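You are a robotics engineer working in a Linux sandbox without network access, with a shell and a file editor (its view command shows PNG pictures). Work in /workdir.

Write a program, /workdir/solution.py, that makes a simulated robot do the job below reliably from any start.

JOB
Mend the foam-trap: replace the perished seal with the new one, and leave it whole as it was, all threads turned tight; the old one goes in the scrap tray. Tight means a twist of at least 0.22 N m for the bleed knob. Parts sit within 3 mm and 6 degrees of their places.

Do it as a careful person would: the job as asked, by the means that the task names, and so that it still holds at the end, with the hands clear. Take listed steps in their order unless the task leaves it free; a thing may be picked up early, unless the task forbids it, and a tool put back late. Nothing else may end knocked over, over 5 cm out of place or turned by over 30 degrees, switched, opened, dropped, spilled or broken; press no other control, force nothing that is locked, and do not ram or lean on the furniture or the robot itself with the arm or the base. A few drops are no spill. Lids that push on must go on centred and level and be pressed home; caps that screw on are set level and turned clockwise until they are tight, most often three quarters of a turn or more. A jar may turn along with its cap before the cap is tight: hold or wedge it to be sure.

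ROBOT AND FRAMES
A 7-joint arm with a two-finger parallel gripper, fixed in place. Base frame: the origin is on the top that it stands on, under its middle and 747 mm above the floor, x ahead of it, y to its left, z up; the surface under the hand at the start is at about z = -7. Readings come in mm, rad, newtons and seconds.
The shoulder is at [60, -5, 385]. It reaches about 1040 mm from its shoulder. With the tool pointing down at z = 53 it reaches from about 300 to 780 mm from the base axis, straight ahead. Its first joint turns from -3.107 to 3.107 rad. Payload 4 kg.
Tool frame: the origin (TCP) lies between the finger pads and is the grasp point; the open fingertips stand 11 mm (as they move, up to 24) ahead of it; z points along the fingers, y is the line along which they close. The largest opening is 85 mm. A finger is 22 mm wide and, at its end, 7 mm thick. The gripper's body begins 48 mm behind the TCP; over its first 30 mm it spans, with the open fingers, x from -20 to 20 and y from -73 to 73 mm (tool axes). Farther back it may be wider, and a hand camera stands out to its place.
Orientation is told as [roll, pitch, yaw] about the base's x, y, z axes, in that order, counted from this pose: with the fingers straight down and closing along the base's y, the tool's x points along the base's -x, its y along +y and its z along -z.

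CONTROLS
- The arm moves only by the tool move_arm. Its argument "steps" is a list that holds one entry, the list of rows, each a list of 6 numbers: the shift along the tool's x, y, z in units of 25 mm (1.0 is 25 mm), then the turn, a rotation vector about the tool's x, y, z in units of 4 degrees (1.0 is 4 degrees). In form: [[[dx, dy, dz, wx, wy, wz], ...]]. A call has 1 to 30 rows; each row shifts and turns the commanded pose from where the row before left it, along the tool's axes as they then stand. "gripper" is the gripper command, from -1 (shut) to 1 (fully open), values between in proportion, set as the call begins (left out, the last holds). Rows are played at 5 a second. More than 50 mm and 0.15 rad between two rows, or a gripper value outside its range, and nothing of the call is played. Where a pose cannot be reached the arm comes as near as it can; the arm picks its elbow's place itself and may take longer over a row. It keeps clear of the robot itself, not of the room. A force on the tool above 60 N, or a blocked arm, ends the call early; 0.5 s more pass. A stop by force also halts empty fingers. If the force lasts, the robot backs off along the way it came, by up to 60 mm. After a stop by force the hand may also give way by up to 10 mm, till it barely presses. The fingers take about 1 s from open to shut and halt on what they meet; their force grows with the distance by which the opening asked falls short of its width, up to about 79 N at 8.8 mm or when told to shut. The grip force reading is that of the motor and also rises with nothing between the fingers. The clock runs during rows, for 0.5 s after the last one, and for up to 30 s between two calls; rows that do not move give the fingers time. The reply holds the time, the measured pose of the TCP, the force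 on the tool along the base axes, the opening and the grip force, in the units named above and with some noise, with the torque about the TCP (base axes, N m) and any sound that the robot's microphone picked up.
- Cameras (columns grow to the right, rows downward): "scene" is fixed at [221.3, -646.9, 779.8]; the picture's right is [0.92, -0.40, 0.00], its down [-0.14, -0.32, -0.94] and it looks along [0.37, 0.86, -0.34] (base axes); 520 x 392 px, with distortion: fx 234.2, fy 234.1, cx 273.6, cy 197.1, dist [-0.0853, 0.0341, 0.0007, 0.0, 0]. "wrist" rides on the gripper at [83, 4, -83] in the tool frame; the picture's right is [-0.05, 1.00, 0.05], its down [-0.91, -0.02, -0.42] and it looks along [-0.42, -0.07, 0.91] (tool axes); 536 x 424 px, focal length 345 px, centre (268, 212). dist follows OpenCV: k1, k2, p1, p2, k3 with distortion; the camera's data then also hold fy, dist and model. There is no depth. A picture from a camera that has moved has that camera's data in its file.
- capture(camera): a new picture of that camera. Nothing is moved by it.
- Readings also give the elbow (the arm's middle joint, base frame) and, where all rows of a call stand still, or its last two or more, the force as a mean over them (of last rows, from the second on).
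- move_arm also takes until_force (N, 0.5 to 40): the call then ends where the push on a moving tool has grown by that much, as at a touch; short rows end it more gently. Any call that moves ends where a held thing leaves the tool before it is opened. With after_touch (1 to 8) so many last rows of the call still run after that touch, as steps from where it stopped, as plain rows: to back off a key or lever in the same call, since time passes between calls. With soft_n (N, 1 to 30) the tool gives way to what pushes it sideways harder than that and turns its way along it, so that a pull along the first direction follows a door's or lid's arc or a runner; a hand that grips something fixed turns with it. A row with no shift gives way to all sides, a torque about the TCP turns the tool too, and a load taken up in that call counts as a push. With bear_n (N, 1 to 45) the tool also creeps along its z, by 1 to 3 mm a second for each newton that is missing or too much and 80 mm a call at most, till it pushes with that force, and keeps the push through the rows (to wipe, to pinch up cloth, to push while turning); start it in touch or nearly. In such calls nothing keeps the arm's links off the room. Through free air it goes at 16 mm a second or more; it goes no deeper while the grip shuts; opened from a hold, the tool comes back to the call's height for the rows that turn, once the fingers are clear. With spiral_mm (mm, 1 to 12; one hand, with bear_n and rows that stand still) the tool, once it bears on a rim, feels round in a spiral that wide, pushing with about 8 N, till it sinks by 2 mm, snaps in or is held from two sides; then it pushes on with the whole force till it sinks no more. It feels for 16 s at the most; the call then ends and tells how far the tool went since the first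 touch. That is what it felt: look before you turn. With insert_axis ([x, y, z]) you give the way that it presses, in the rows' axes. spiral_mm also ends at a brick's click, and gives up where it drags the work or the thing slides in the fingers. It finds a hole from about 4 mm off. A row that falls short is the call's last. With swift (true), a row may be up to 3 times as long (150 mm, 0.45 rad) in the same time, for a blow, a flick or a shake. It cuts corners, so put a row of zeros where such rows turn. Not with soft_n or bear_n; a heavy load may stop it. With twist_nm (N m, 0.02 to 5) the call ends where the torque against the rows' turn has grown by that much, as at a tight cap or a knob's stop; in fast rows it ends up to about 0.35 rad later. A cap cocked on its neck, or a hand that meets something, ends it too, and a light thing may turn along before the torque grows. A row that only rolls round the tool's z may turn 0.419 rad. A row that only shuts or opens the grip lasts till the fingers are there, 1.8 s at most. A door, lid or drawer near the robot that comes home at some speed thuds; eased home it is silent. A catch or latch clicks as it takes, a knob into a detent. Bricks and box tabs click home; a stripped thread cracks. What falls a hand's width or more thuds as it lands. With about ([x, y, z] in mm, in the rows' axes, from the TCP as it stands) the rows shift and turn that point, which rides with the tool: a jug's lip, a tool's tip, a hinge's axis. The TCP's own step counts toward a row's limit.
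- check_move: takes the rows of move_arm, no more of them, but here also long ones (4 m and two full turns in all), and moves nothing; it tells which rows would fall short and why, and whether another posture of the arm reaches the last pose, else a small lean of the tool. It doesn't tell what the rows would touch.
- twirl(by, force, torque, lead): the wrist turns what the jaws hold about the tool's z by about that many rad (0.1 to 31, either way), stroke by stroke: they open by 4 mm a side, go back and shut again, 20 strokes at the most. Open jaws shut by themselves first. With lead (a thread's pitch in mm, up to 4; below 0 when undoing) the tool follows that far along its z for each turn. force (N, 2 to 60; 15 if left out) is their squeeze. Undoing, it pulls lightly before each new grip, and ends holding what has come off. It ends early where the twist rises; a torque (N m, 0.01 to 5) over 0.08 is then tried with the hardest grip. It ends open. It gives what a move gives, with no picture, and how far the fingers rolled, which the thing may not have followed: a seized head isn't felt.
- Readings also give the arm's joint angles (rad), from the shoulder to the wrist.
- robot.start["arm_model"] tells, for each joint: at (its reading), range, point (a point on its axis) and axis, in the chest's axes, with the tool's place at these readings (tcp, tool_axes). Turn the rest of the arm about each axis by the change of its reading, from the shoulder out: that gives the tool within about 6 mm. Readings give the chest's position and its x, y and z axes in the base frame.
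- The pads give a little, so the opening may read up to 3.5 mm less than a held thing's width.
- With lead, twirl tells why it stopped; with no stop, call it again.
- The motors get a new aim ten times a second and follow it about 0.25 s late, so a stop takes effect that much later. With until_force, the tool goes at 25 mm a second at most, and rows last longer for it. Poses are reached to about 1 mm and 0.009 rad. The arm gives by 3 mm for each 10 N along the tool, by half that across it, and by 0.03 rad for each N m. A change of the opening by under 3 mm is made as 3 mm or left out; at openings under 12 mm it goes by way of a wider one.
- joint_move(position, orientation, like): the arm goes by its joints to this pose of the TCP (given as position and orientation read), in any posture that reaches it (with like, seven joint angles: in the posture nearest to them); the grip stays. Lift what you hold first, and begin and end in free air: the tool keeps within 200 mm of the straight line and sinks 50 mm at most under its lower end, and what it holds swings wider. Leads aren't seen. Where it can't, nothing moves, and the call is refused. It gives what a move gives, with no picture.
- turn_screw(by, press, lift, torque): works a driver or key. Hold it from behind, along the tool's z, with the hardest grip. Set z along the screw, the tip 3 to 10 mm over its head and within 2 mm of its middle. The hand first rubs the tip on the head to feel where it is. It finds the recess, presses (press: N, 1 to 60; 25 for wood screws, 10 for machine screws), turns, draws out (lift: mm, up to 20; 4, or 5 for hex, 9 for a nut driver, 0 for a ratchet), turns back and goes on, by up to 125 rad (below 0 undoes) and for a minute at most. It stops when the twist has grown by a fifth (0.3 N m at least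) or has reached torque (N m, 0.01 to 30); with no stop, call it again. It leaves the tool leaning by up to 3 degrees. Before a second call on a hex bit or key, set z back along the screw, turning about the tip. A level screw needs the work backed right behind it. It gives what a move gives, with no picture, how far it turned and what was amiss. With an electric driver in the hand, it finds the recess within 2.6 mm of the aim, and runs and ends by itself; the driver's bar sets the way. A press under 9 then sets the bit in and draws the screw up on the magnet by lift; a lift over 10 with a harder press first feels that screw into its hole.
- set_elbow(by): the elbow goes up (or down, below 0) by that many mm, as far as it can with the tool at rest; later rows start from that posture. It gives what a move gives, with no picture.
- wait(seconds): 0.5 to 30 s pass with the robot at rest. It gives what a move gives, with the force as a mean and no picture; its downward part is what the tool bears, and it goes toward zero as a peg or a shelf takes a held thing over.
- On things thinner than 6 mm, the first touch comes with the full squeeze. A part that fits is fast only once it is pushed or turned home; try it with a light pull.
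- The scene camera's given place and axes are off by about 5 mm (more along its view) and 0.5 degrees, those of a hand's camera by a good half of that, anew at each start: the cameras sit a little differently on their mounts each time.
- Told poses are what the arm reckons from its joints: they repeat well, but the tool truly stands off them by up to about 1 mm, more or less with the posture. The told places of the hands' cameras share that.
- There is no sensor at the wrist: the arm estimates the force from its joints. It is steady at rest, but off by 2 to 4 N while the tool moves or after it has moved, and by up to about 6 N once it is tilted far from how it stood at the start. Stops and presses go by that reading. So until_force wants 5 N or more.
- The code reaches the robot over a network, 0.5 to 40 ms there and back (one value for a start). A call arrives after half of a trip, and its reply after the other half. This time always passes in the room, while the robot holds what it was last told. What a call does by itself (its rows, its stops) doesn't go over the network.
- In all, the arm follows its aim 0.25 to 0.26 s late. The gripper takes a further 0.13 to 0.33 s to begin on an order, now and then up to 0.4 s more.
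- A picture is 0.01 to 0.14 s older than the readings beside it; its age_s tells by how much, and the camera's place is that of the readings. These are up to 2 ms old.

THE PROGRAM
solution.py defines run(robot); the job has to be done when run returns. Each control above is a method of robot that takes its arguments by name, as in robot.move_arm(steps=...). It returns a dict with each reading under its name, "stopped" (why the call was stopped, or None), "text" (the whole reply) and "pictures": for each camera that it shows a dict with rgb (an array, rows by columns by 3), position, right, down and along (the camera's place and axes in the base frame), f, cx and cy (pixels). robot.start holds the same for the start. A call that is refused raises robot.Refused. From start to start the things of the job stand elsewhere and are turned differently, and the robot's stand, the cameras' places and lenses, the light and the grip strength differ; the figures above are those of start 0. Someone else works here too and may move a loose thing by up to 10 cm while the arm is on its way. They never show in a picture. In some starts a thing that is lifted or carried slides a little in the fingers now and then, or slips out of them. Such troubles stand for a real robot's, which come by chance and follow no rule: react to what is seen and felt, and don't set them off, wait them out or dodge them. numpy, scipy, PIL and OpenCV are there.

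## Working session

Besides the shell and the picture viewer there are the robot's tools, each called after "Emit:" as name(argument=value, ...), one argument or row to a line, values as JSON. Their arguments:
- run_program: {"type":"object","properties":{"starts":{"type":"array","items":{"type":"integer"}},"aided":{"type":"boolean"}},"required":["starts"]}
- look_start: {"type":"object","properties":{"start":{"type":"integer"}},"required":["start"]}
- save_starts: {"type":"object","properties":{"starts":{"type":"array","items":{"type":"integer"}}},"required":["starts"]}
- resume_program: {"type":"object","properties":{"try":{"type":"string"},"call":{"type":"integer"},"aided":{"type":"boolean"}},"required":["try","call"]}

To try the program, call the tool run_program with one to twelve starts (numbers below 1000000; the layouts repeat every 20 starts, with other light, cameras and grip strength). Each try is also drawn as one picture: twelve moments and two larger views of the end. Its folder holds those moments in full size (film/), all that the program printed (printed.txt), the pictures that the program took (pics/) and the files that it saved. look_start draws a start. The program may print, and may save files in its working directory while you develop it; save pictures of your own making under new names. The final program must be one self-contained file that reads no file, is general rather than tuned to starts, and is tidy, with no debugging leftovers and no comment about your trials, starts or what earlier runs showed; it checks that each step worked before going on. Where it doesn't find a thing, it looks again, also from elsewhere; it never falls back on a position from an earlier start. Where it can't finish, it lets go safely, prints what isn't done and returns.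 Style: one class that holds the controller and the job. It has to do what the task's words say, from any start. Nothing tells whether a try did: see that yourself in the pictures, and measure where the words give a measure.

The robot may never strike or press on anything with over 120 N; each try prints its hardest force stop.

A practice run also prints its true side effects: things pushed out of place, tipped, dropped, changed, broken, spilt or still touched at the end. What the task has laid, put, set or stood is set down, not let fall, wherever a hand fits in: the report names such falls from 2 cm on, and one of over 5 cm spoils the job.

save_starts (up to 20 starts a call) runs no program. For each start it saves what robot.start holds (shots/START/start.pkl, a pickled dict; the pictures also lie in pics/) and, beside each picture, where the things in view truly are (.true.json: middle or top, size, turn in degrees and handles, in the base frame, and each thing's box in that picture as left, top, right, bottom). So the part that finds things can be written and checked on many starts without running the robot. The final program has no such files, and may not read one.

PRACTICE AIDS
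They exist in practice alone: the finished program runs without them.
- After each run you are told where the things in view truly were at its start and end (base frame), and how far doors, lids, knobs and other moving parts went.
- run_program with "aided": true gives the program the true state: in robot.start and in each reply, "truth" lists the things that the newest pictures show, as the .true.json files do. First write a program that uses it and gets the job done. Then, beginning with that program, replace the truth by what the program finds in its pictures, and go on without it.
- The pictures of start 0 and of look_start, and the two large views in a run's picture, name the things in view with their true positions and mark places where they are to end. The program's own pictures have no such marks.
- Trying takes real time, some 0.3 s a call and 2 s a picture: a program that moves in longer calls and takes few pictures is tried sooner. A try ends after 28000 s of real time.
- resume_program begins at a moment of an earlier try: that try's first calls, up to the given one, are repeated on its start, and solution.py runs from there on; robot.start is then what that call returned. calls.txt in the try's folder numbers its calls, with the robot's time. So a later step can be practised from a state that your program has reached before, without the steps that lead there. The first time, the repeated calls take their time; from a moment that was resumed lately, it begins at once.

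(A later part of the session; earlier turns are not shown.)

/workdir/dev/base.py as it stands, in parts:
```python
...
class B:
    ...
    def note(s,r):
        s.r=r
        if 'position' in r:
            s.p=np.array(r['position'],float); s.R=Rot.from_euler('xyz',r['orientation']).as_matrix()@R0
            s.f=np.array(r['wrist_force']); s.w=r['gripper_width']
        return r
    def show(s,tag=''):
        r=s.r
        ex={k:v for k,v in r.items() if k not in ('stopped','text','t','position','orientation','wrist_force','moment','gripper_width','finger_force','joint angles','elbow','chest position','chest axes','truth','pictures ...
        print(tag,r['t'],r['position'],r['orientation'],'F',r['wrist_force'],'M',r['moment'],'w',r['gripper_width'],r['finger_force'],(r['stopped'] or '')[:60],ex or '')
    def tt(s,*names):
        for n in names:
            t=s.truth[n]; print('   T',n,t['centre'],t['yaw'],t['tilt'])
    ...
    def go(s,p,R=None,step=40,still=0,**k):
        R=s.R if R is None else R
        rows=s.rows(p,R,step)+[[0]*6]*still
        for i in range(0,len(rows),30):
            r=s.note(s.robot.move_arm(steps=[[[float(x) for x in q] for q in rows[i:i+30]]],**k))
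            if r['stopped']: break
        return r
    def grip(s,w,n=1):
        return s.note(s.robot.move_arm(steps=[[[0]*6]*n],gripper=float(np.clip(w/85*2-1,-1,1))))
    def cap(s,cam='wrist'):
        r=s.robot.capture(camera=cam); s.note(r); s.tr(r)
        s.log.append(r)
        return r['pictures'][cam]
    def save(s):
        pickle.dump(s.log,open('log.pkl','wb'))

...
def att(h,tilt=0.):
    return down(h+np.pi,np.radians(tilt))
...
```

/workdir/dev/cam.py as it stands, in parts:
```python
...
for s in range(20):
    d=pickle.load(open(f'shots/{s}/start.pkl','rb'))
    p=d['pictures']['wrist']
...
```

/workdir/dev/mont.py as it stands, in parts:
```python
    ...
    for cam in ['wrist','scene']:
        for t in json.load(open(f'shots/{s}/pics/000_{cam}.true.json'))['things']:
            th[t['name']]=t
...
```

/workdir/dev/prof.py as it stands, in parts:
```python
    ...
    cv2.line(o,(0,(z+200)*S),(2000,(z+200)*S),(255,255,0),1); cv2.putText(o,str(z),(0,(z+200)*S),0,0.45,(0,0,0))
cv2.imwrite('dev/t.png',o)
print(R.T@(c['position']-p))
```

Emit:
resume_program(
  try="runs/006_start0",
  call=269,
  aided=true,
)

```text
start 0: the program ran to its end; ended at 702 s after 155 calls; force stops 0; side effects: fob knob is still touched; picture: runs/007_start0/film.png
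truly, at the start (base frame, mm): seal middle [587.0, 12.0, -1.0], turned 163.0 degrees; float middle [415.0, 131.0, 84.0], turned 4.0 degrees; sight tube middle [415.0, 131.0, 98.0], turned 4.0 degrees; top plate middle [415.0, 131.0, 156.0], turned 4.0 degrees; bleed knob middle [415.0, 131.0, 176.0], turned 4.0 degrees; scrap tray top [594.0, 191.0, -3.0], turned 63.0 degrees
truly, at the end (base frame, mm): seal middle [415.0, 131.0, 57.0], turned -43.0 degrees; float middle [416.0, 131.0, 84.0], turned 13.0 degrees; sight tube middle [415.0, 132.0, 98.0], turned 1.0 degrees; top plate middle [415.0, 132.0, 156.0], turned 1.0 degrees; bleed knob middle [415.0, 131.0, 207.0], turned -116.0 degrees; perished seal middle [595.0, 191.0, 3.0], turned -55.0 degrees; scrap tray top [595.0, 191.0, -3.0], turned 62.0 degrees; scrap tray middle [595.0, 191.0, 5.0], turned 62.0 degrees; leaflet middle [140.0, 322.0, 125.0], turned 7.0 degrees
-0.003, -1.785] F [-0.5, -1.4, -1.6] M [0.3, 0.06, 0.13] w 50.3 38.4  
probe (0, 0) [-0.3, -0.8, 3.5] -> [-0.2, -0.1, -6.2] False
probe (1, 0) [1.4, 0.3, 4.6] -> [0.5, 0.4, -6.6] False
probe (-1, 0) [-1.0, -0.2, 3.9] -> [-0.8, -0.2, -6.5] False
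probe (0, 1) [0.6, 1.0, 3.9] -> [0.4, 1.1, -6.2] False
probe (0, -1) [-0.8, -1.4, 3.5] -> [-0.5, -1.5, -5.9] False
probe (2, 0) [1.3, 0.8, 4.4] -> [0.9, 0.0, -6.0] False
probe (-2, 0) [-1.2, -0.1, 4.5] -> [-1.5, -0.4, -6.3] False
probe (0, 2) [-0.7, 1.3, 3.9] -> [-0.5, 1.5, -6.5] False
probe (0, -2) [0.3, -1.9, 4.5] -> [-0.5, -2.0, -5.4] False
   T sight tube [415.0, 131.0, 111.0] 2.0 1
spiral 594.7 [415.7, 131.3, 142.9] [-0.002, 0.003, -1.745] F [-1.9, 2.0, 8.3] M [0.46, 0.13, 0.14] w 50.3 36.7  {'the tool went since the first touch': [0.7, -0.6, -0.5]}
[0.5, 0.0, -1.0, 3.3, 1.4, 42.5]
seat sight tube 595.4 [415.4, 131.4, 142.8] [0.0, 0.0, -1.784] F [-3.3, 0.5, 13.9] M [0.58, 0.09, 0.11] w 50.3 36.5  
[0.2, 0.1, -1.1, 0.0, 0.0, 3.5]
   T sight tube [415.0, 131.0, 98.0] 1.0 0
grip top plate 606.9 [431.3, -159.9, 15.3] [0.0, 0.0, -1.789] F [0.5, -1.5, -0.5] M [0.35, 0.07, 0.15] w 55.6 36.5  
   T top plate [431.0, -161.0, 2.0] 4.0 0
down 614.0 [415.2, 131.4, 207.6] [-0.002, -0.002, -1.78] F [-0.5, -1.0, 0.3] M [0.22, -0.03, 0.12] w 55.6 35.8  
probe (0, 0) [-0.1, 0.1, 4.6] -> [0.2, 1.0, -12.1] False
probe (1, 0) [0.8, 0.4, 4.0] -> [0.6, 0.6, -12.5] False
probe (-1, 0) [-1.0, 0.2, 3.9] -> [-1.1, 0.3, -12.4] False
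probe (0, 1) [0.6, 0.8, 2.8] -> [0.6, 1.1, -13.3] False
probe (0, -1) [0.0, -1.7, 4.8] -> [-0.4, -0.5, -10.8] False
probe (2, 0) [1.9, 0.5, 4.4] -> [1.2, 0.4, -2.2] True
probe (-2, 0) [-1.8, -0.6, 4.4] -> [-1.1, 0.5, -11.7] False
probe (0, 2) [-0.2, 1.6, 3.6] -> [-0.4, 1.3, -11.9] False
probe (0, -2) [-0.4, -1.5, 4.5] -> [-0.2, -1.0, -2.5] True
   T top plate [415.0, 131.0, 191.0] 4.0 0
spiral 684.9 [414.5, 132.5, 168.6] [0.014, -0.009, -1.78] F [15.5, -6.8, 4.9] M [0.21, 0.26, 0.05] w 55.3 34.6  {'the tool went since the first touch': [-1.3, 0.8, -0.5]}
[-0.7, 1.2, -1.3, -11.8, -11.8, 7.6]
seat top plate 686.0 [414.7, 132.4, 168.1] [0.004, -0.002, -1.784] F [-0.4, -0.7, 0.0] M [0.26, 0.06, 0.0] w 55.3 33.7 stopped in row 1: the force on the tool changed by as much a 
[-0.5, 1.1, -1.8, -2.8, -3.5, 3.5]
   T top plate [415.0, 132.0, 156.0] 1.0 0
grip bleed knob 697.3 [530.4, -160.2, 20.9] [-0.002, 0.0, -1.789] F [-1.2, -2.0, -0.9] M [0.33, 0.06, 0.0] w 31.3 34.7  
   T bleed knob [531.0, -160.0, 4.0] -116.0 0
```

```bash
cd /workdir; head -24 runs/007_start0/printed.txt; tail -1 runs/007_start0/calls.txt
```

```text
(0.3, 0, 0) [-0.4, 0.2, -0.3, -4.9, 1.1, 4.5] [-0.08, 0.436, -0.586, 1.946, 0.321, 0.855, 0.681]
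(0.3, 0, 0) [-0.0, 0.4, -0.4, -6.4, 3.4, 3.5] [-0.08, 0.438, -0.586, 1.943, 0.321, 0.857, 0.681]
(0.3, 0, 0) [-0.2, 0.3, -0.1, -4.9, 1.1, 3.5] [-0.08, 0.438, -0.586, 1.943, 0.321, 0.857, 0.682]
(0.3, 0, 0) [-0.5, 0.3, -0.1, -4.9, 1.1, 3.5] [-0.08, 0.438, -0.586, 1.943, 0.321, 0.857, 0.682]
(-0.3, 0, 0) [-0.2, 0.3, -0.1, -4.9, 1.1, 3.5] [-0.08, 0.438, -0.586, 1.943, 0.321, 0.857, 0.682]
(-0.3, 0, 0) [0.1, 0.3, -0.1, -4.9, 1.1, 3.5] [-0.08, 0.438, -0.586, 1.943, 0.321, 0.857, 0.682]
(-0.3, 0, 0) [0.4, 0.3, -0.1, -4.9, 1.1, 3.5] [-0.08, 0.438, -0.586, 1.943, 0.321, 0.857, 0.682]
(-0.3, 0, 0) [0.7, 0.3, -0.1, -4.9, 1.1, 3.5] [-0.08, 0.438, -0.586, 1.943, 0.321, 0.857, 0.682]
(0, 0.3, 0) [-0.1, 0.6, -0.3, -4.9, 1.1, 3.5] [-0.079, 0.436, -0.586, 1.944, 0.321, 0.855, 0.679]
(0, 0.3, 0) [-0.1, 0.2, -0.4, -4.9, 1.1, 3.5] [-0.08, 0.436, -0.586, 1.944, 0.321, 0.855, 0.681]
(0, 0.3, 0) [0.4, 0.8, -0.3, -4.9, 1.1, 3.5] [-0.077, 0.438, -0.586, 1.943, 0.321, 0.857, 0.677]
(0, -0.3, 0) [0.4, 1.1, -0.4, -4.5, 3.0, 3.5] [-0.077, 0.438, -0.586, 1.943, 0.321, 0.857, 0.677]
(0, -0.3, 0) [-0.1, 0.5, -0.3, -4.9, 1.1, 3.5] [-0.08, 0.436, -0.586, 1.946, 0.321, 0.855, 0.681]
(0, -0.3, 0) [-0.1, 0.8, -0.3, -4.9, 1.1, 3.5] [-0.079, 0.436, -0.586, 1.946, 0.321, 0.855, 0.681]
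(0, 0, -1) [-0.2, 0.9, -0.4, -4.5, 3.0, 3.5] [-0.079, 0.44, -0.585, 1.946, 0.323, 0.852, 0.679]
(0, 0, -1) [0.0, 0.9, -0.4, -4.9, 1.1, 3.5] [-0.077, 0.442, -0.583, 1.948, 0.325, 0.848, 0.677]
(0, 0, -1) [0.7, 0.3, -0.6, -4.5, 3.0, 3.5] [-0.077, 0.443, -0.581, 1.948, 0.326, 0.846, 0.677]
(0, 0, 1) [0.1, 0.7, 0.3, -4.9, 1.1, 3.5] [-0.079, 0.44, -0.585, 1.946, 0.323, 0.852, 0.679]
(0, 0, 1) [0.3, 0.6, 0.1, -4.5, 3.0, 3.5] [-0.079, 0.438, -0.585, 1.944, 0.321, 0.855, 0.681]
(0, 0, -10) [-0.2, 1.0, 0.3, -6.4, 3.4, 3.5] [-0.068, 0.456, -0.574, 1.96, 0.337, 0.826, 0.665]
(0, 0, -10) [0.0, 0.5, -0.3, -6.4, 3.4, 3.5] [-0.058, 0.475, -0.562, 1.974, 0.353, 0.796, 0.651]
grip sight tube 521.5 [320.5, -229.6, 93.3] [-0.002, 0.003, -1.784] F [-0.6, -2.5, -0.6] M [0.45, 0.17, 0.05] w 50.3 37.9  
   T sight tube [321.0, -231.0, 48.0] 3.0 0
down 532.1 [415.0, 130.5, 160.1] [0.004, -0.003, -1.785] F [-0.5, -1.4, -1.6] M [0.3, 0.06, 0.13] w 50.3 38.4  
424 701.9 s move_arm
```

```bash
cd /workdir; cat dev/base.py > solution.py; cat >> solution.py <<'E'
def run(robot):
    b=B(robot)
    z0=-7; c=np.array([415.2,131.3,z0])
    az=np.arctan2(c[1],c[0]-60); h=az+1.0
    R=att(h)
    b.go(c+Z*218,R); b.go(c+Z*200,R,step=1.5,until_force=6); b.show('touch'); b.cap(); b.tt('bleed knob')
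    b.note(robot.twirl(by=6.28,force=30,lead=1.25,torque=0.35)); b.show('twirl'); b.cap(); b.tt('bleed knob')
    for i in range(3):
        b.note(robot.twirl(by=20,force=30,lead=1.25,torque=0.35)); b.show('twirl'); r=b.r; b.cap(); b.tt('bleed knob')
        if r['stopped']: print(r['text'][:400], r['stopped']); break
    b.grip(0,3); b.show('grip'); print(b.r['joint angles'])
    for i in range(40):
        b.note(robot.move_arm(steps=[[[0,0,0,0,0,0.25 if i<12 else 1.0]]])); r=b.r
        if i%4==3: b.cap()
        print(i,r['orientation'][2],r['moment'][2],r['wrist_force'],r.get('sound',''),r['stopped'] or '',b.truth['bleed knob']['yaw'])
        if 'crack' in r['text']: print(r['text']); break
    b.save()
E
python - <<'E'
import re,json,glob,numpy as np
from scipy.spatial.transform import Rotation as Rot
R0=np.diag([-1.,1,-1])
calls=[l.split() for l in open('runs/005_start0/calls.txt')]
import pickle
log=pickle.load(open('runs/005_start0/log.pkl','rb'))
caps=[i for i,c in enumerate(calls) if c[3]=='capture' and int(c[0])>22]
pr={}
for l in open('runs/005_start0/printed.txt'):
    m=re.match(r'\D+ ([\d.]+) (\[.*?\]) (\[.*?\])',l)
    if m: pr[m[1]]=(eval(m[2]),eval(m[3]))
for i,r in list(zip(caps,log))[:16]:
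    t=calls[i-1][1]
    if t in pr:
        p,o=pr[t]; R=Rot.from_euler('xyz',o).as_matrix()@R0; c=r['pictures']['wrist']
        print((R.T@(c['position']-p)).round(2),(R.T@c['along']).round(4),(R.T@c['right']).round(4))
E
```

```text
[ 83.68   3.75 -82.24] [-0.4145 -0.0673  0.9076] [-0.0464  0.9976  0.0527]
[ 83.84   3.62 -82.01] [-0.4157 -0.0659  0.9071] [-0.0448  0.9977  0.0519]
[ 83.86   3.88 -82.1 ] [-0.4156 -0.067   0.9071] [-0.0449  0.9976  0.0531]
[ 83.86   3.88 -82.3 ] [-0.4152 -0.0675  0.9072] [-0.0454  0.9976  0.0534]
[ 83.63   3.73 -82.3 ] [-0.4146 -0.0666  0.9076] [-0.0448  0.9977  0.0528]
[ 83.72   3.7  -82.04] [-0.4159 -0.0676  0.9069] [-0.0466  0.9976  0.0529]
[ 83.78   4.07 -81.94] [-0.4158 -0.0672  0.9069] [-0.0453  0.9975  0.0532]
[ 83.8    4.17 -82.04] [-0.4161 -0.0679  0.9067] [-0.0453  0.9975  0.0538]
[ 83.96   3.93 -82.04] [-0.416  -0.067   0.9069] [-0.0455  0.9975  0.0528]
[ 83.74   3.96 -81.94] [-0.4153 -0.0676  0.9072] [-0.0453  0.9975  0.0536]
```

Emit:
resume_program(
  try="runs/007_start0",
  call=424,
  aided=true,
)

```text
start 0: the program ran to its end; ended at 935 s after 62 calls; force stops 0; side effects: fob knob is still touched; picture: runs/008_start0/film.png
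truly, at the start (base frame, mm): seal middle [587.0, 12.0, -1.0], turned 163.0 degrees; float middle [415.0, 131.0, 84.0], turned 4.0 degrees; sight tube middle [415.0, 131.0, 98.0], turned 4.0 degrees; top plate middle [415.0, 131.0, 156.0], turned 4.0 degrees; bleed knob middle [415.0, 131.0, 176.0], turned 4.0 degrees; scrap tray top [594.0, 191.0, -3.0], turned 63.0 degrees
truly, at the end (base frame, mm): seal middle [415.0, 131.0, 57.0], turned -43.0 degrees; float middle [416.0, 131.0, 84.0], turned 13.0 degrees; sight tube middle [415.0, 132.0, 98.0], turned 1.0 degrees; top plate middle [415.0, 132.0, 156.0], turned 1.0 degrees; bleed knob middle [415.0, 131.0, 176.0], turned -143.0 degrees; perished seal middle [595.0, 191.0, 3.0], turned -55.0 degrees; scrap tray top [595.0, 191.0, -3.0], turned 62.0 degrees; scrap tray middle [595.0, 191.0, 5.0], turned 62.0 degrees; leaflet middle [140.0, 322.0, 125.0], turned 7.0 degrees
131.0, 177.0] 144.0 0
twirl 901.2 [415.2, 131.4, 192.8] [0.003, 0.017, 2.41] F [-0.4, -1.6, -0.2] M [0.39, -0.04, 0.04] w 46.1 0.1 the twist at the wrist rose to the torque asked for {'fingers rolled': 4.259, 'strokes': 4}
   T bleed knob [415.0, 131.0, 176.0] -117.0 0
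t: 901.2
position: [415.2, 131.4, 192.8]
orientation: [0.003, 0.017, 2.41]
wrist_force: [-0.4, -1.6, -0.2]
mean force: [-0.52, -1.73, -0.21]
moment: [0.39, -0.04, 0.04]
gripper_width: 46.1
finger_force: 0.1
joint angles: [0.595, 0.487, 0.311, 2.049, -0.215, 0.63, -0.876]
elbow: [228.1, 106.8, 756.0]
chest position: [-0.2, -0.0, 384.8]
chest axes: [[1.0, 0.0, 0.0], [0.0, 1.0, 0.0], [0.0, 0.0, 1.0]] the twist at the wrist rose to the torque asked for
grip 903.4 [415.2, 131.4, 192.9] [0.002, 0.017, 2.41] F [-0.5, -1.6, 2.8] M [0.1, 0.41, -0.13] w 31.3 78.7  
[0.593, 0.487, 0.309, 2.051, -0.216, 0.628, -0.874]
0 2.403 0.43 [-0.4, -2.5, 2.8]   -117.0
1 2.386 0.42 [-0.9, -3.0, 2.0]   -117.0
2 2.372 0.62 [-0.5, -3.3, 0.3]   -117.0
3 2.351 0.65 [-1.6, -3.9, 0.4]   -120.0
4 2.337 0.36 [0.4, -1.7, 2.2]   -120.0
5 2.314 0.51 [-0.6, -2.6, 2.5]   -120.0
6 2.302 0.65 [0.1, -2.2, 0.5]   -120.0
7 2.286 0.57 [-0.6, -3.0, 2.6]   -123.0
8 2.269 0.44 [0.4, -2.9, 2.2]   -123.0
9 2.252 0.57 [-1.5, -3.9, 1.9]   -123.0
10 2.232 0.75 [0.0, -3.2, 0.6]   -123.0
11 2.22 0.51 [1.1, -2.4, 2.1]   -126.0
12 2.15 0.85 [0.7, -2.8, 1.1]   -126.0
13 2.086 0.98 [-1.0, -1.9, 2.4]   -126.0
14 2.019 1.14 [0.9, -2.5, 0.1]   -126.0
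15 1.95 1.27 [0.4, -2.0, -1.5]   -139.0
16 1.881 1.08 [-0.1, -1.3, -1.0]   -139.0
17 1.801 0.78 [-0.4, -1.2, 0.8]   -139.0
18 1.728 0.73 [0.0, -1.8, 0.0]   -139.0
19 1.655 0.43 [-0.7, -1.3, -0.6]   -140.0
20 1.583 0.6 [-1.3, -0.7, -0.6]   -140.0
21 1.517 0.55 [0.6, -0.8, -1.2]   -140.0
22 1.452 0.73 [2.1, -2.3, 0.0]   -140.0
23 1.393 1.05 [0.2, -2.1, 2.0]   -141.0
24 1.303 0.63 [-0.7, -1.3, -1.0]   -141.0
25 1.246 0.95 [0.7, -1.3, -0.8]   -141.0
26 1.171 0.76 [1.7, 0.5, -0.4]   -141.0
27 1.098 0.55 [1.4, -1.4, 0.0]   -141.0
28 1.026 0.46 [-1.5, -1.6, -1.1]   -141.0
29 0.956 0.42 [0.3, -2.3, -1.5]   -141.0
30 0.897 0.87 [0.3, -2.4, -0.7]   -141.0
31 0.836 1.14 [0.9, -1.0, 0.5]   -142.0
32 0.761 1.04 [1.5, -1.8, -0.9]   -142.0
33 0.682 0.75 [0.2, -2.1, -1.9]   -142.0
34 0.608 0.43 [0.5, -3.1, -1.6]   -142.0
35 0.532 0.23 [1.7, -3.2, -0.2]   -142.0
36 0.452 -0.35 [0.6, -1.5, -0.2]   -142.0
37 0.41 0.81 [1.2, -3.0, 0.4]   -142.0
38 0.345 0.87 [0.7, -4.5, 1.5]   -142.0
39 0.267 0.92 [0.4, -1.1, -0.5]   -143.0
```

```bash
cd /workdir; head -22 runs/008_start0/printed.txt
```

```text
touch 705.8 [415.0, 131.6, 200.2] [-0.002, 0.0, -1.778] F [-1.0, -0.9, 0.4] M [0.33, -0.03, 0.08] w 31.3 33.9 stopped in row 10: the force on the tool changed by as much  
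   T bleed knob [415.0, 131.0, 183.0] -115.0 0
twirl 729.4 [414.9, 131.5, 199.6] [0.002, -0.002, 1.363] F [-0.4, -1.5, -0.7] M [0.41, -0.01, 0.15] w 46.8 0.0  {'fingers rolled': 6.283, 'strokes': 3}
   T bleed knob [415.0, 131.0, 182.0] -115.0 0
twirl 795.5 [415.1, 131.9, 196.8] [-0.01, -0.008, -0.381] F [-0.5, -1.4, 0.3] M [0.26, -0.01, 0.0] w 46.1 0.1  {'fingers rolled': 14.312, 'strokes': 6}
   T bleed knob [415.0, 131.0, 179.0] 145.0 0
twirl 860.0 [414.5, 132.0, 193.9] [-0.009, -0.007, -0.387] F [-0.1, -1.5, 0.3] M [0.24, 0.02, 0.0] w 46.8 0.0  {'fingers rolled': 12.566, 'strokes': 5}
   T bleed knob [415.0, 131.0, 177.0] 144.0 0
twirl 901.2 [415.2, 131.4, 192.8] [0.003, 0.017, 2.41] F [-0.4, -1.6, -0.2] M [0.39, -0.04, 0.04] w 46.1 0.1 the twist at the wrist rose to the torque asked for {'fingers rolled': 4.259, 'strokes': 4}
   T bleed knob [415.0, 131.0, 176.0] -117.0 0
t: 901.2
position: [415.2, 131.4, 192.8]
orientation: [0.003, 0.017, 2.41]
wrist_force: [-0.4, -1.6, -0.2]
mean force: [-0.52, -1.73, -0.21]
moment: [0.39, -0.04, 0.04]
gripper_width: 46.1
finger_force: 0.1
joint angles: [0.595, 0.487, 0.311, 2.049, -0.215, 0.63, -0.876]
elbow: [228.1, 106.8, 756.0]
chest position: [-0.2, -0.0, 384.8]
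chest axes: [[1.0, 0.0, 0.0], [0.0, 1.0, 0.0], [0.0, 0.0, 1.0]] the twist at the wrist rose to the torque asked for
```

```bash
cd /workdir; df -h . | tail -1; mkdir -p src; cat > src/a_vision.py <<'E'
"""Mend the foam-trap: strip it, scrap the perished seal, and build it up again on the new one.

Lengths are in mm, in the base frame unless they are said to be in the tool's. A part's place is
told by its foot (the middle of its lower face) and its axis. A heading is the direction in which
the hand's camera stands from the fingers; a lean tips the hand away from that direction.
"""
from types import SimpleNamespace as Record

import cv2
import numpy as np
from scipy import ndimage
from scipy.spatial.transform import Rotation

UP = np.array([0.0, 0.0, 1.0])
FINGERS_DOWN = np.diag([-1.0, 1.0, -1.0])
SHOULDER = np.array([60.0, 0.0, 385.0])
UPPER_ARM, FOREARM, HAND = 421.0, 314.0, 310.0
HALF_FINGER = 11.0

ROD_TOP = 184.0                       # over the table
LEAN = np.radians(28)                 # lets the rod pass between the gripper and its camera
TRAY = Record(length=130.0, width=100.0, height=25.0, floor=4.0)
CLUTTER_HEIGHT = 270.0                # allowed for whatever else stands on the table
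CELL, MAP_REACH = 4.0, 600.0          # the map of the table round the trap

# seat: the foot's height over the table in the whole trap.
# lean, hold, inset: the grip; the fingers' lowest corner is `hold` over the foot and `inset`
#   behind the axis.
# rims: circular edges as (radius, height, face: 1 upper or -1 lower, lies on the outer wall).
KNOB = Record(name="bleed knob", radius=16.0, height=22.0, seat=172.0, colour="green",
              lean=0.0, hold=4.0, inset=11.0,
              rims=[(15.7, 0, -1, True), (15.7, 19.5, 1, True), (13.5, 22, 1, False)])
PLATE = Record(name="top plate", radius=28.0, height=18.0, seat=154.0, colour="black",
               lean=0.0, hold=3.0, inset=11.0,
               rims=[(28, 6, -1, True), (28, 18, 1, True), (4.6, 18, 1, False)])
TUBE = Record(name="sight tube", radius=25.5, height=110.0, seat=50.0, colour="clear",
              lean=0.0, hold=78.0, inset=11.0,
              rims=[(25.5, 0, -1, True), (25.5, 110, 1, True),
                    (22.5, 0, -1, False), (22.5, 110, 1, False)])
FLOAT = Record(name="float", radius=18.0, height=42.0, seat=70.0, colour="red",
               lean=LEAN, hold=8.0, inset=7.0,
               rims=[(18, 4, -1, True), (18, 38, 1, True), (14, 42, 1, False),
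                     (14, 0, -1, False), (5, 41, 1, False), (5, 1, -1, False)])
NEW_SEAL = Record(name="new seal", radius=17.0, height=12.0, seat=58.0, colour="blue",
                  lean=LEAN, hold=1.0, inset=4.0,
                  rims=[(17, 0, -1, True), (17, 12, 1, True), (5, 12, 1, False), (5, 0, -1, False)])
OLD_SEAL = Record(**{**vars(NEW_SEAL), "name": "perished seal", "colour": "brown"})


# ---------------------------------------------------------------- geometry

def wrap(angle):
    return (angle + np.pi) % (2 * np.pi) - np.pi


def norm(v):
    return np.linalg.norm(v, axis=-1)


def unit(v):
    return v / np.maximum(norm(v), 1e-9)[..., None]


def level(heading):
    return np.array([np.cos(heading), np.sin(heading), 0.0])


def at_height(point, z):
    return np.array([point[0], point[1], z])


def apart(a, b):
    """The distance between points as seen from above."""
    return norm((a - b)[..., :2])


def azimuth(point):
    return np.arctan2(point[1] - SHOULDER[1], point[0] - SHOULDER[0])


def attitude(heading, lean=0.0):
    """The tool's axes, as columns."""
    return Rotation.from_euler("xyz", [0, lean, heading + np.pi]).as_matrix() @ FINGERS_DOWN


def fingertip(opening):
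    """How far the fingertips stand ahead of the TCP; their links swing on an arc."""
    return np.sqrt(57.15 ** 2 - (opening / 2 - 5.5) ** 2) - 32.6


def grid(middle, reach, step, along=(1, 0, 0), across=(0, 1, 0)):
    """A square of points; the first index runs `along`, the second `across`."""
    ticks = np.arange(-round(reach / step), round(reach / step) + 1) * step
    return middle + ticks[:, None, None] * np.array(along) + ticks[None, :, None] * np.array(across)


# ---------------------------------------------------------------- pictures

def make_view(picture):
    """A picture as a pinhole camera, with its chroma and the strength of its edges."""
    rgb = np.asarray(picture["rgb"], np.float32)
    focal = np.array([picture["f"], picture.get("fy", picture["f"])], float)
    centre = np.array([picture["cx"], picture["cy"]], float) - 0.5
    if picture.get("dist") is not None:
        lens = np.array([[focal[0], 0, centre[0]], [0, focal[1], centre[1]], [0, 0, 1]])
        rgb = cv2.undistort(rgb, lens, np.asarray(picture["dist"], float))
    soft = np.log(cv2.GaussianBlur(rgb, (0, 0), 1.2) + 12)
    chroma = np.dstack([soft[..., 0] - soft[..., 1], soft[..., 1] - soft[..., 2]])
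    light = np.sqrt(cv2.GaussianBlur(rgb.mean(2), (0, 0), 0.8) + 12) / 6
    layers = np.dstack([light, chroma])
    du, dv = (cv2.Scharr(layers, -1, *order) / 32 for order in ((1, 0), (0, 1)))
    return Record(place=np.array(picture["position"], float), focal=focal, centre=centre,
                  axes=np.array([picture[k] for k in ("right", "down", "along")], float),
                  chroma=chroma, light=light, open=np.ones(rgb.shape[:2], np.float32),
                  edges=np.dstack([(du * du).sum(2), (du * dv).sum(2), (dv * dv).sum(2)]))


def project(view, points):
    local = (points - view.place) @ view.axes.T
    return view.centre + view.focal * local[..., :2] / np.maximum(local[..., 2:], 1.0)


def sight(view, pixel, z):
    """The point at height z that a pixel shows."""
    ray = np.append((np.asarray(pixel) - view.centre) / view.focal, 1.0) @ view.axes
    return view.place + ray * (z - view.place[2]) / min(ray[2], -1e-3)


def sample(image, pixels):
    """An image's values at an array of pixels; zero outside it."""
    flat = np.clip(pixels, -9, 9999).astype(np.float32).reshape(-1, pixels.shape[-2], 2)
    values = cv2.remap(np.asarray(image, np.float32), flat, None, cv2.INTER_LINEAR)
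    return values.reshape(pixels.shape[:-1] + image.shape[2:])


def edge_strength(view, pixels, normals):
    """How sharply the picture changes across a line, and how sharply in all."""
    uu, uv, vv = np.moveaxis(sample(view.edges, pixels), -1, 0)
    nu, nv = normals[..., 0], normals[..., 1]
    return np.sqrt(np.abs(uu * nu * nu + 2 * uv * nu * nv + vv * nv * nv)), np.sqrt(uu + vv)


def trace(view, points, tangents):
    """Points on lines in space as pixels, with the lines' normals in the picture."""
    pixels = project(view, points)
    return pixels, unit(project(view, points + 0.2 * tangents) - pixels)[..., ::-1] * [1, -1]


def edge_score(view, points, tangents, visible=True):
    """Per outline: the summed evidence for its edges, and the number of its points in view."""
    pixels, normals = trace(view, points, tangents)
    across, total = edge_strength(view, pixels, normals)
    along = np.sqrt(np.abs(total ** 2 - across ** 2))
    weight = visible * sample(view.open, pixels)
    return (weight * np.maximum(across - 2 * along, 0) / (total + 0.02)).sum(-1), weight.sum(-1)


def colour_mask(view, colour, wood=None):
    """The pixels that have a part's colour, or the table's, whose chroma is `wood`."""
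    red, yellow = view.chroma[..., 0], view.chroma[..., 1]
    if colour == "green":
        return (red < -0.2) & (yellow > 0.1)
    if colour == "blue":
        return (red < 0.0) & (yellow < -0.1) & (red + yellow < -0.35)
    depth = view.chroma @ wood / (wood @ wood)
    hue = wrap(np.arctan2(yellow, red) - np.arctan2(wood[1], wood[0]))
    bare = (depth > 0.62) & (depth < 1.7) & (np.abs(hue) < 0.22)
    if colour == "wood":
        return bare
    if colour == "red":
        return (red > max(0.5, wood[0] + 0.12)) & (yellow < 0.45 * red)
    if colour == "brown":
        return (red > 0.2) & (yellow > 0.15)
    if colour == "black":
        return (norm(view.chroma) < 0.5) & ~bare
    return depth < 0.9


def outline(part, feet, axis, eye, count=36):
    """Points on a part's rims and flanks for each foot, their tangents, and which the eye sees."""
    feet = np.asarray(feet)[..., None, :]
    first = unit(np.cross(axis, np.eye(3)[np.argmin(np.abs(axis))]))
    lines = []
    for radius, height, face, outer in part.rims:
        angles = np.linspace(0, 2 * np.pi, count if radius > 8 else count // 2, endpoint=False)
        spokes = np.outer(np.cos(angles), first) + np.outer(np.sin(angles), np.cross(axis, first))
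        points = feet + height * axis + radius * spokes
        rays = eye - points
        rise = rays @ axis
        visible = face * rise > 0
        if outer:
            visible |= (rays * spokes).sum(-1) > 0
        elif radius < 8:
            drift = (rays - rise[..., None] * axis) * (part.height / (np.abs(rise) + 1e-6))[..., None]
            visible |= norm(radius * spokes + drift) < radius - 0.5
        lines.append((points, np.cross(axis, spokes), visible | (part.colour == "clear")))
    (radius, low, *_), (_, high, *_) = part.rims[:2]
    side = np.cross(axis, eye - feet)
    cosine = np.minimum(radius / (norm(side) + 1e-6), 1.0)[..., None]
    heights = np.linspace(low, high, 2 + max(2, round(count * (high - low) / 180)))[1:-1, None]
    for sign in (-1, 1):
        spoke = cosine * np.cross(unit(side), axis) + sign * np.sqrt(1 - cosine ** 2) * unit(side)
        lines.append((feet + radius * spoke + heights * axis, axis, cosine[..., 0] < 0.7))
    return (np.concatenate([p for p, _, _ in lines], -2),
            np.concatenate([np.broadcast_to(t, p.shape) for p, t, _ in lines], -2),
            np.concatenate([np.broadcast_to(v, p.shape[:-1]) for p, _, v in lines], -1))


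def colour_share(part, views, feet, axis, wood):
    """For each foot: how much of a part there would show the part's colour."""
    ring = 0.65 * part.radius * np.array([level(a) for a in np.arange(8) * np.pi / 4])
    points = np.asarray(feet)[..., None, :] + 0.7 * part.height * axis + ring
    hits, seen = 0.0, 1e-3
    for view in views:
        pixels = project(view, points)
        hits = hits + sample(colour_mask(view, part.colour, wood) * view.open, pixels).sum(-1)
        seen = seen + sample(view.open, pixels).sum(-1)
    return hits / seen


def likeliest(part, views, feet, axis, wood):
    """The foot, out of many, at which colour and edges speak most for the part; and its score."""
    feet = feet.reshape(-1, 3)
    best = (feet[0], 0.0)
    for batch in np.array_split(feet, 1 + len(feet) // 4000):
        share = colour_share(part, views, batch, axis, wood)
        batch, share = batch[share > 0.3], share[share > 0.3]
        if len(batch):
            evidence, seen = np.sum(
                [edge_score(v, *outline(part, batch, axis, v.place, 24)) for v in views], 0)
            score = evidence / (seen + 15) * (0.5 + 0.5 * share)
            if score.max() > best[1]:
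                best = (batch[score.argmax()], score.max())
    return best


def edge_offsets(view, pixels, normals, reach):
    """How far along each normal the nearest clear edge lies, and whether there is one."""
    steps = np.arange(-reach - 0.5, reach + 0.75, 0.5)
    across, total = edge_strength(view, pixels[:, None] + steps[:, None] * normals[:, None],
                                  normals[:, None])
    before, here, after = across[:, :-2], across[:, 1:-1], across[:, 2:]
    peaks = (here >= before) & (here > after) & (here > 0.85 * total[:, 1:-1]) & (here > 0.012)
    merit = peaks * np.sqrt(here) * np.exp(-(steps[1:-1] / reach) ** 2)
    pick = np.arange(len(pixels)), merit.argmax(1)
    bend = np.maximum(2 * here[pick] - before[pick] - after[pick], 1e-9)
    return steps[1:-1][pick[1]] + np.clip(0.25 * (after[pick] - before[pick]) / bend, -1, 1), peaks[pick]


def fit_part(part, views, foot, axis, freedoms):
    """Pull a part's outline onto the pictures' edges.

    Each freedom is a shift and a turn (six numbers) as large as the doubt about it. `match` in
    the result is the share of the visible outline that ends on an edge.
    """
    freedoms = np.array(freedoms, float)

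    def pose(amounts):
        change = amounts @ freedoms
        new_axis = Rotation.from_rotvec(change[3:]).apply(axis)
        return foot + change[:3] + part.height * (axis - new_axis), new_axis

    amounts = np.zeros(len(freedoms))
    for reach in (5, 4, 3, 2.5, 2, 2, 2):
        now, now_axis = pose(amounts)
        slopes, gaps, founds = [], [], []
        for view in views:
            points, tangents, visible = outline(part, now, now_axis, view.place, 72)
            pixels, normals = trace(view, points, tangents)
            gap, found = edge_offsets(view, pixels, normals, reach)
            levers = points - now - part.height * now_axis
            moves = freedoms[:, None, :3] + np.cross(freedoms[:, None, 3:], levers)
            slope = 100 * ((project(view, points + moves / 100) - pixels) * normals).sum(-1).T
            visible = visible & (sample(view.open, pixels) > 0.9)
            slopes.append(slope[visible]), gaps.append(gap[visible]), founds.append(found[visible])
        slope, gap, found = (np.concatenate(x) for x in (slopes, gaps, founds))
        weighted = slope.T * found / (1 + (gap / (0.3 * reach)) ** 2) / 4
        amounts += np.linalg.solve(weighted @ slope + np.eye(len(amounts)), weighted @ gap - amounts)
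    now, now_axis = pose(amounts)
    return Record(foot=now, axis=now_axis, match=(found & (np.abs(gap) < 1.0)).sum() / (len(gap) + 10))


def shifts(x, y, z):
    return np.diag([x, y, z, 0, 0, 0])[:3]
E
cat > dev/t1.py <<'E'
import sys,pickle,json,time; sys.path.insert(0,'src')
from a_vision import *
ims=[]
for s in range(20):
    d=pickle.load(open(f'shots/{s}/start.pkl','rb'))
    th={}
    for cam in ['wrist','scene']:
        for t in json.load(open(f'shots/{s}/pics/000_{cam}.true.json'))['things']: th[t['name']]=t
    c=np.array(th['top plate']['centre'])-163*UP; yaw=np.radians(th['top plate']['yaw'])
    p=d['pictures']['scene']; v=make_view(p)
    K=np.array([[p['f'],0,p['cx']],[0,p['fy'],p['cy']],[0,0,1]])
    rgb=cv2.undistort(p['rgb'],K,p['dist'])
    G=grid(c,600,4,-level(yaw+np.pi/2),level(yaw))
    o=sample(rgb,project(v,G)).astype(np.uint8)[...,::-1].copy()
    r=apart(G,SHOULDER); o[(abs(r-300)<3)|(abs(r-660)<3)]=255
    cv2.circle(o,(150,150),75,(255,255,0)); cv2.putText(o,str(s),(5,20),0,0.7,(255,255,255),2)
    ims.append(o)
cv2.imwrite('dev/t.png',np.vstack([np.hstack(ims[i:i+5]) for i in range(0,20,5)]))
E
python dev/t1.py
```

```text
/dev/vda        252G  1.5G   80G   2% /
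```

View /workdir/dev/t.png

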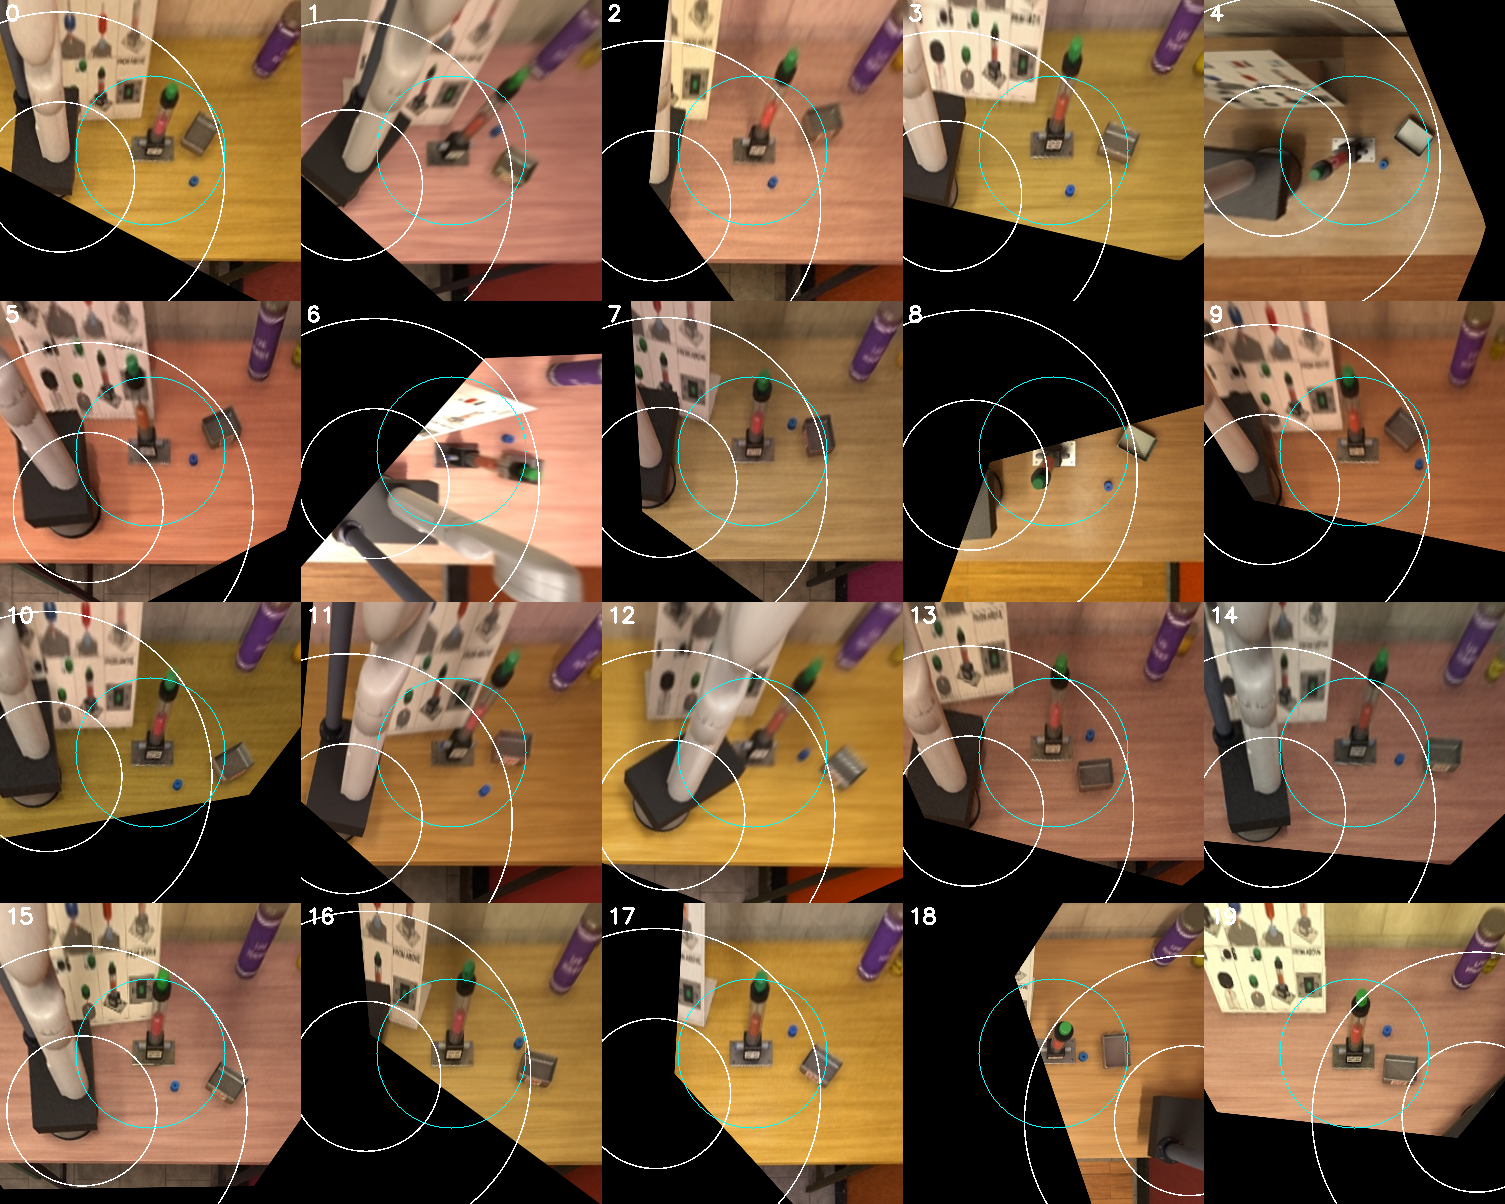

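```bash
cd /workdir; cat >> src/a_vision.py <<'E'


def hide_fingers(view, position, axes, opening):
    """Leave the pixels that show the hand's own fingers out of a view."""
    pad, tip = opening / 2, fingertip(opening)
    pieces = [[(12, pad - 0.3, tip + 1), (12, pad + 9, tip + 1), (12, pad + 9, tip - 39), (12, pad - 0.3, tip - 39)],
              [(9, pad + 5, tip - 2), (9, pad + 16, tip - 2), (9, pad + 18, tip - 45), (9, pad + 5, tip - 45)],
              [(15, pad + 2, tip - 35), (15, pad + 34, tip - 38), (20, pad + 48, -62), (21, pad + 3, tip - 43), (21, 4, -72)]]
    for side in (-1, 1):
        for piece in pieces:
            corners = np.array([(sign * x, side * y, z) for x, y, z in piece for sign in (-1, 1)])
            pixels = project(view, position + corners @ axes.T)
            cv2.fillConvexPoly(view.open, cv2.convexHull(pixels.round().astype(np.int32)), 0)
E
cat > dev/util.py <<'E'
import sys,pickle,json,time,glob; sys.path.insert(0,'src')
from a_vision import *
np.set_printoptions(precision=2,suppress=True,linewidth=200)
def crop(rgb,view,part,foot,axis=UP,size=400,text='',margin=25):
    pts,t,vis=outline(part,foot,axis,view.place,72)
    px=project(view,pts); c=(px.min(0)+px.max(0))/2; half=(px.max(0)-px.min(0)).max()/2+margin
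    s=size/2/half
    M=np.array([[s,0,size/2-s*c[0]],[0,s,size/2-s*c[1]]])
    im=rgb[...,::-1].copy(); im[view.open<0.5,0]=np.minimum(im[view.open<0.5,0].astype(int)+50,255)
    o=cv2.warpAffine(im,M,(size,size),flags=cv2.INTER_CUBIC)
    for p in (px[vis]-c)*s+size/2: cv2.circle(o,tuple((p*16).round().astype(int)),10,(255,255,0),-1,cv2.LINE_AA,4)
    cv2.putText(o,text,(3,14),0,0.45,(0,0,0),3); cv2.putText(o,text,(3,14),0,0.45,(255,255,255),1)
    return o
def sheet(ims,cols,out='dev/t.png'):
    ims=list(ims)
    while len(ims)%cols: ims.append(ims[0]*0)
    cv2.imwrite(out,np.vstack([np.hstack(ims[i:i+cols]) for i in range(0,len(ims),cols)]))
NAMES={'bleed knob':KNOB,'top plate':PLATE,'sight tube':TUBE,'float':FLOAT,'seal':NEW_SEAL,'perished seal':OLD_SEAL}
E
cat > dev/t2.py <<'E'
from util import *
log=pickle.load(open('runs/005_start0/log.pkl','rb'))
d=pickle.load(open('shots/0/start.pkl','rb')); p=d['pictures']['wrist']
R=Rotation.from_euler('xyz',d['orientation']).as_matrix()@FINGERS_DOWN
A=np.array([p['right'],p['down'],p['along']])@R; o=R.T@(p['position']-d['position'])
ims=[]
for i,n,w in [(0,'bleed knob',48),(1,'bleed knob',48),(3,'top plate',76),(7,'top plate',55.6),(9,'top plate',73),(15,'sight tube',50.3),(17,'sight tube',67),(23,'float',35.5),(25,'float',52),(31,'perished seal',32.8),(33,'perished seal',50),(25,'seal',52)]:
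    r=log[i]; v=make_view(r['pictures']['wrist']); Rt=v.axes.T@A
    hide_fingers(v,v.place-Rt@o,Rt,w)
    part=NAMES[n]; t=[t for t in r['truth'] if t['name']==n][0]; ft=np.array(t['centre'])-UP*part.height/2
    wood=np.median(v.chroma[v.open>0],0)
    t0=time.time(); f,sc=likeliest(part,[v],grid(ft,40,1.5),UP,wood); t1=time.time()
    fit=fit_part(part,[v],f,UP,shifts(4,4,4))
    print(n,f-ft,round(sc,2),fit.foot-ft,round(fit.match,2),round(t1-t0,2),round(time.time()-t1,2),wood)
    for k,rim in enumerate(part.rims):
        pts,tg,vis=outline(part,fit.foot,UP,v.place,72); px,nm=trace(v,pts,tg); g,fo=edge_offsets(v,px,nm,2.5)
        rad=unit((pts-fit.foot)*[1,1,0]); sl=((project(v,pts+rad)-px)*nm).sum(1)
        m=vis&fo&(abs(pts[:,2]-fit.foot[2]-rim[1])<.01)&(abs(apart(pts,fit.foot)-rim[0])<.01)&(sample(v.open,px)>.9)
        if m.sum()>5: print('      ',rim,m.sum(),np.median(g[m]/sl[m]).round(2))
    ims.append(crop(r['pictures']['wrist']['rgb'],v,part,fit.foot,text=n))
sheet(ims,4)
E
python dev/t2.py
```

```text
bleed knob [0. 3. 0.] 0.34 [0.14 5.4  3.46] 0.71 0.01 0.01 [0.16 0.89]
       (15.7, 0, -1, True) 20 -0.24
       (15.7, 19.5, 1, True) 67 -0.07
       (13.5, 22, 1, False) 72 0.16
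bleed knob [0. 3. 0.] 0.41 [-0.14  5.51  5.37] 0.65 0.01 0.01 [0.14 0.84]
       (15.7, 0, -1, True) 16 0.44
       (15.7, 19.5, 1, True) 72 -0.02
       (13.5, 22, 1, False) 70 0.2
top plate [0. 3. 0.] 0.42 [-0.46  2.73 -0.11] 0.78 0.03 0.01 [0.13 0.75]
       (28, 6, -1, True) 27 -0.1
       (28, 18, 1, True) 72 0.02
       (4.6, 18, 1, False) 26 -0.27
top plate [0. 3. 0.] 0.45 [-0.    2.78  0.5 ] 0.68 0.04 0.01 [0.13 0.76]
       (28, 6, -1, True) 27 -0.08
       (28, 18, 1, True) 48 0.06
       (4.6, 18, 1, False) 36 -0.4
top plate [0. 3. 0.] 0.5 [ 0.01  2.4  -0.26] 0.75 0.03 0.01 [0.13 0.8 ]
       (28, 6, -1, True) 25 -0.11
       (28, 18, 1, True) 72 0.06
       (4.6, 18, 1, False) 36 -0.59
sight tube [0. 3. 0.] 0.26 [-0.51  2.55 -0.12] 0.63 0.08 0.01 [0.14 0.71]
       (25.5, 0, -1, True) 40 -0.05
       (25.5, 110, 1, True) 36 -0.04
       (22.5, 0, -1, False) 54 -0.21
       (22.5, 110, 1, False) 34 -0.09
sight tube [0. 3. 0.] 0.28 [-0.43  2.49  0.06] 0.7 0.05 0.01 [0.14 0.68]
       (25.5, 0, -1, True) 47 0.14
       (25.5, 110, 1, True) 67 0.08
       (22.5, 0, -1, False) 64 -0.48
       (22.5, 110, 1, False) 67 -0.36
float [0. 3. 0.] 0.38 [-0.17  2.58  1.35] 0.74 0.02 0.01 [0.15 0.89]
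       (18, 4, -1, True) 18 0.18
       (18, 38, 1, True) 42 -0.06
       (14, 42, 1, False) 60 0.03
       (5, 41, 1, False) 32 0.2
float [0.  1.5 0. ] 0.47 [1.01 0.91 0.41] 0.82 0.02 0.01 [0.14 0.84]
       (18, 4, -1, True) 14 -0.8
       (18, 38, 1, True) 72 -0.08
       (14, 42, 1, False) 71 0.13
       (5, 41, 1, False) 35 -0.14
       (5, 1, -1, False) 7 -0.09
perished seal [0.  1.5 0. ] 0.38 [-1.01  1.66 -1.29] 0.71 0.01 0.01 [0.15 0.89]
       (17, 0, -1, True) 22 -0.32
       (17, 12, 1, True) 50 0.09
       (5, 12, 1, False) 32 0.22
       (5, 0, -1, False) 15 -0.04
perished seal [1.5 1.5 0. ] 0.5 [1.42 1.91 0.36] 0.65 0.01 0.01 [0.17 0.95]
       (17, 0, -1, True) 21 -0.08
       (17, 12, 1, True) 72 0.04
       (5, 12, 1, False) 35 -0.74
       (5, 0, -1, False) 10 1.16
seal [1.5 0.  0. ] 0.53 [1.25 1.09 1.26] 0.71 0.01 0.01 [0.14 0.84]
       (17, 0, -1, True) 32 -0.22
       (17, 12, 1, True) 67 0.25
       (5, 12, 1, False) 34 -0.76
       (5, 0, -1, False) 9 0.1
```

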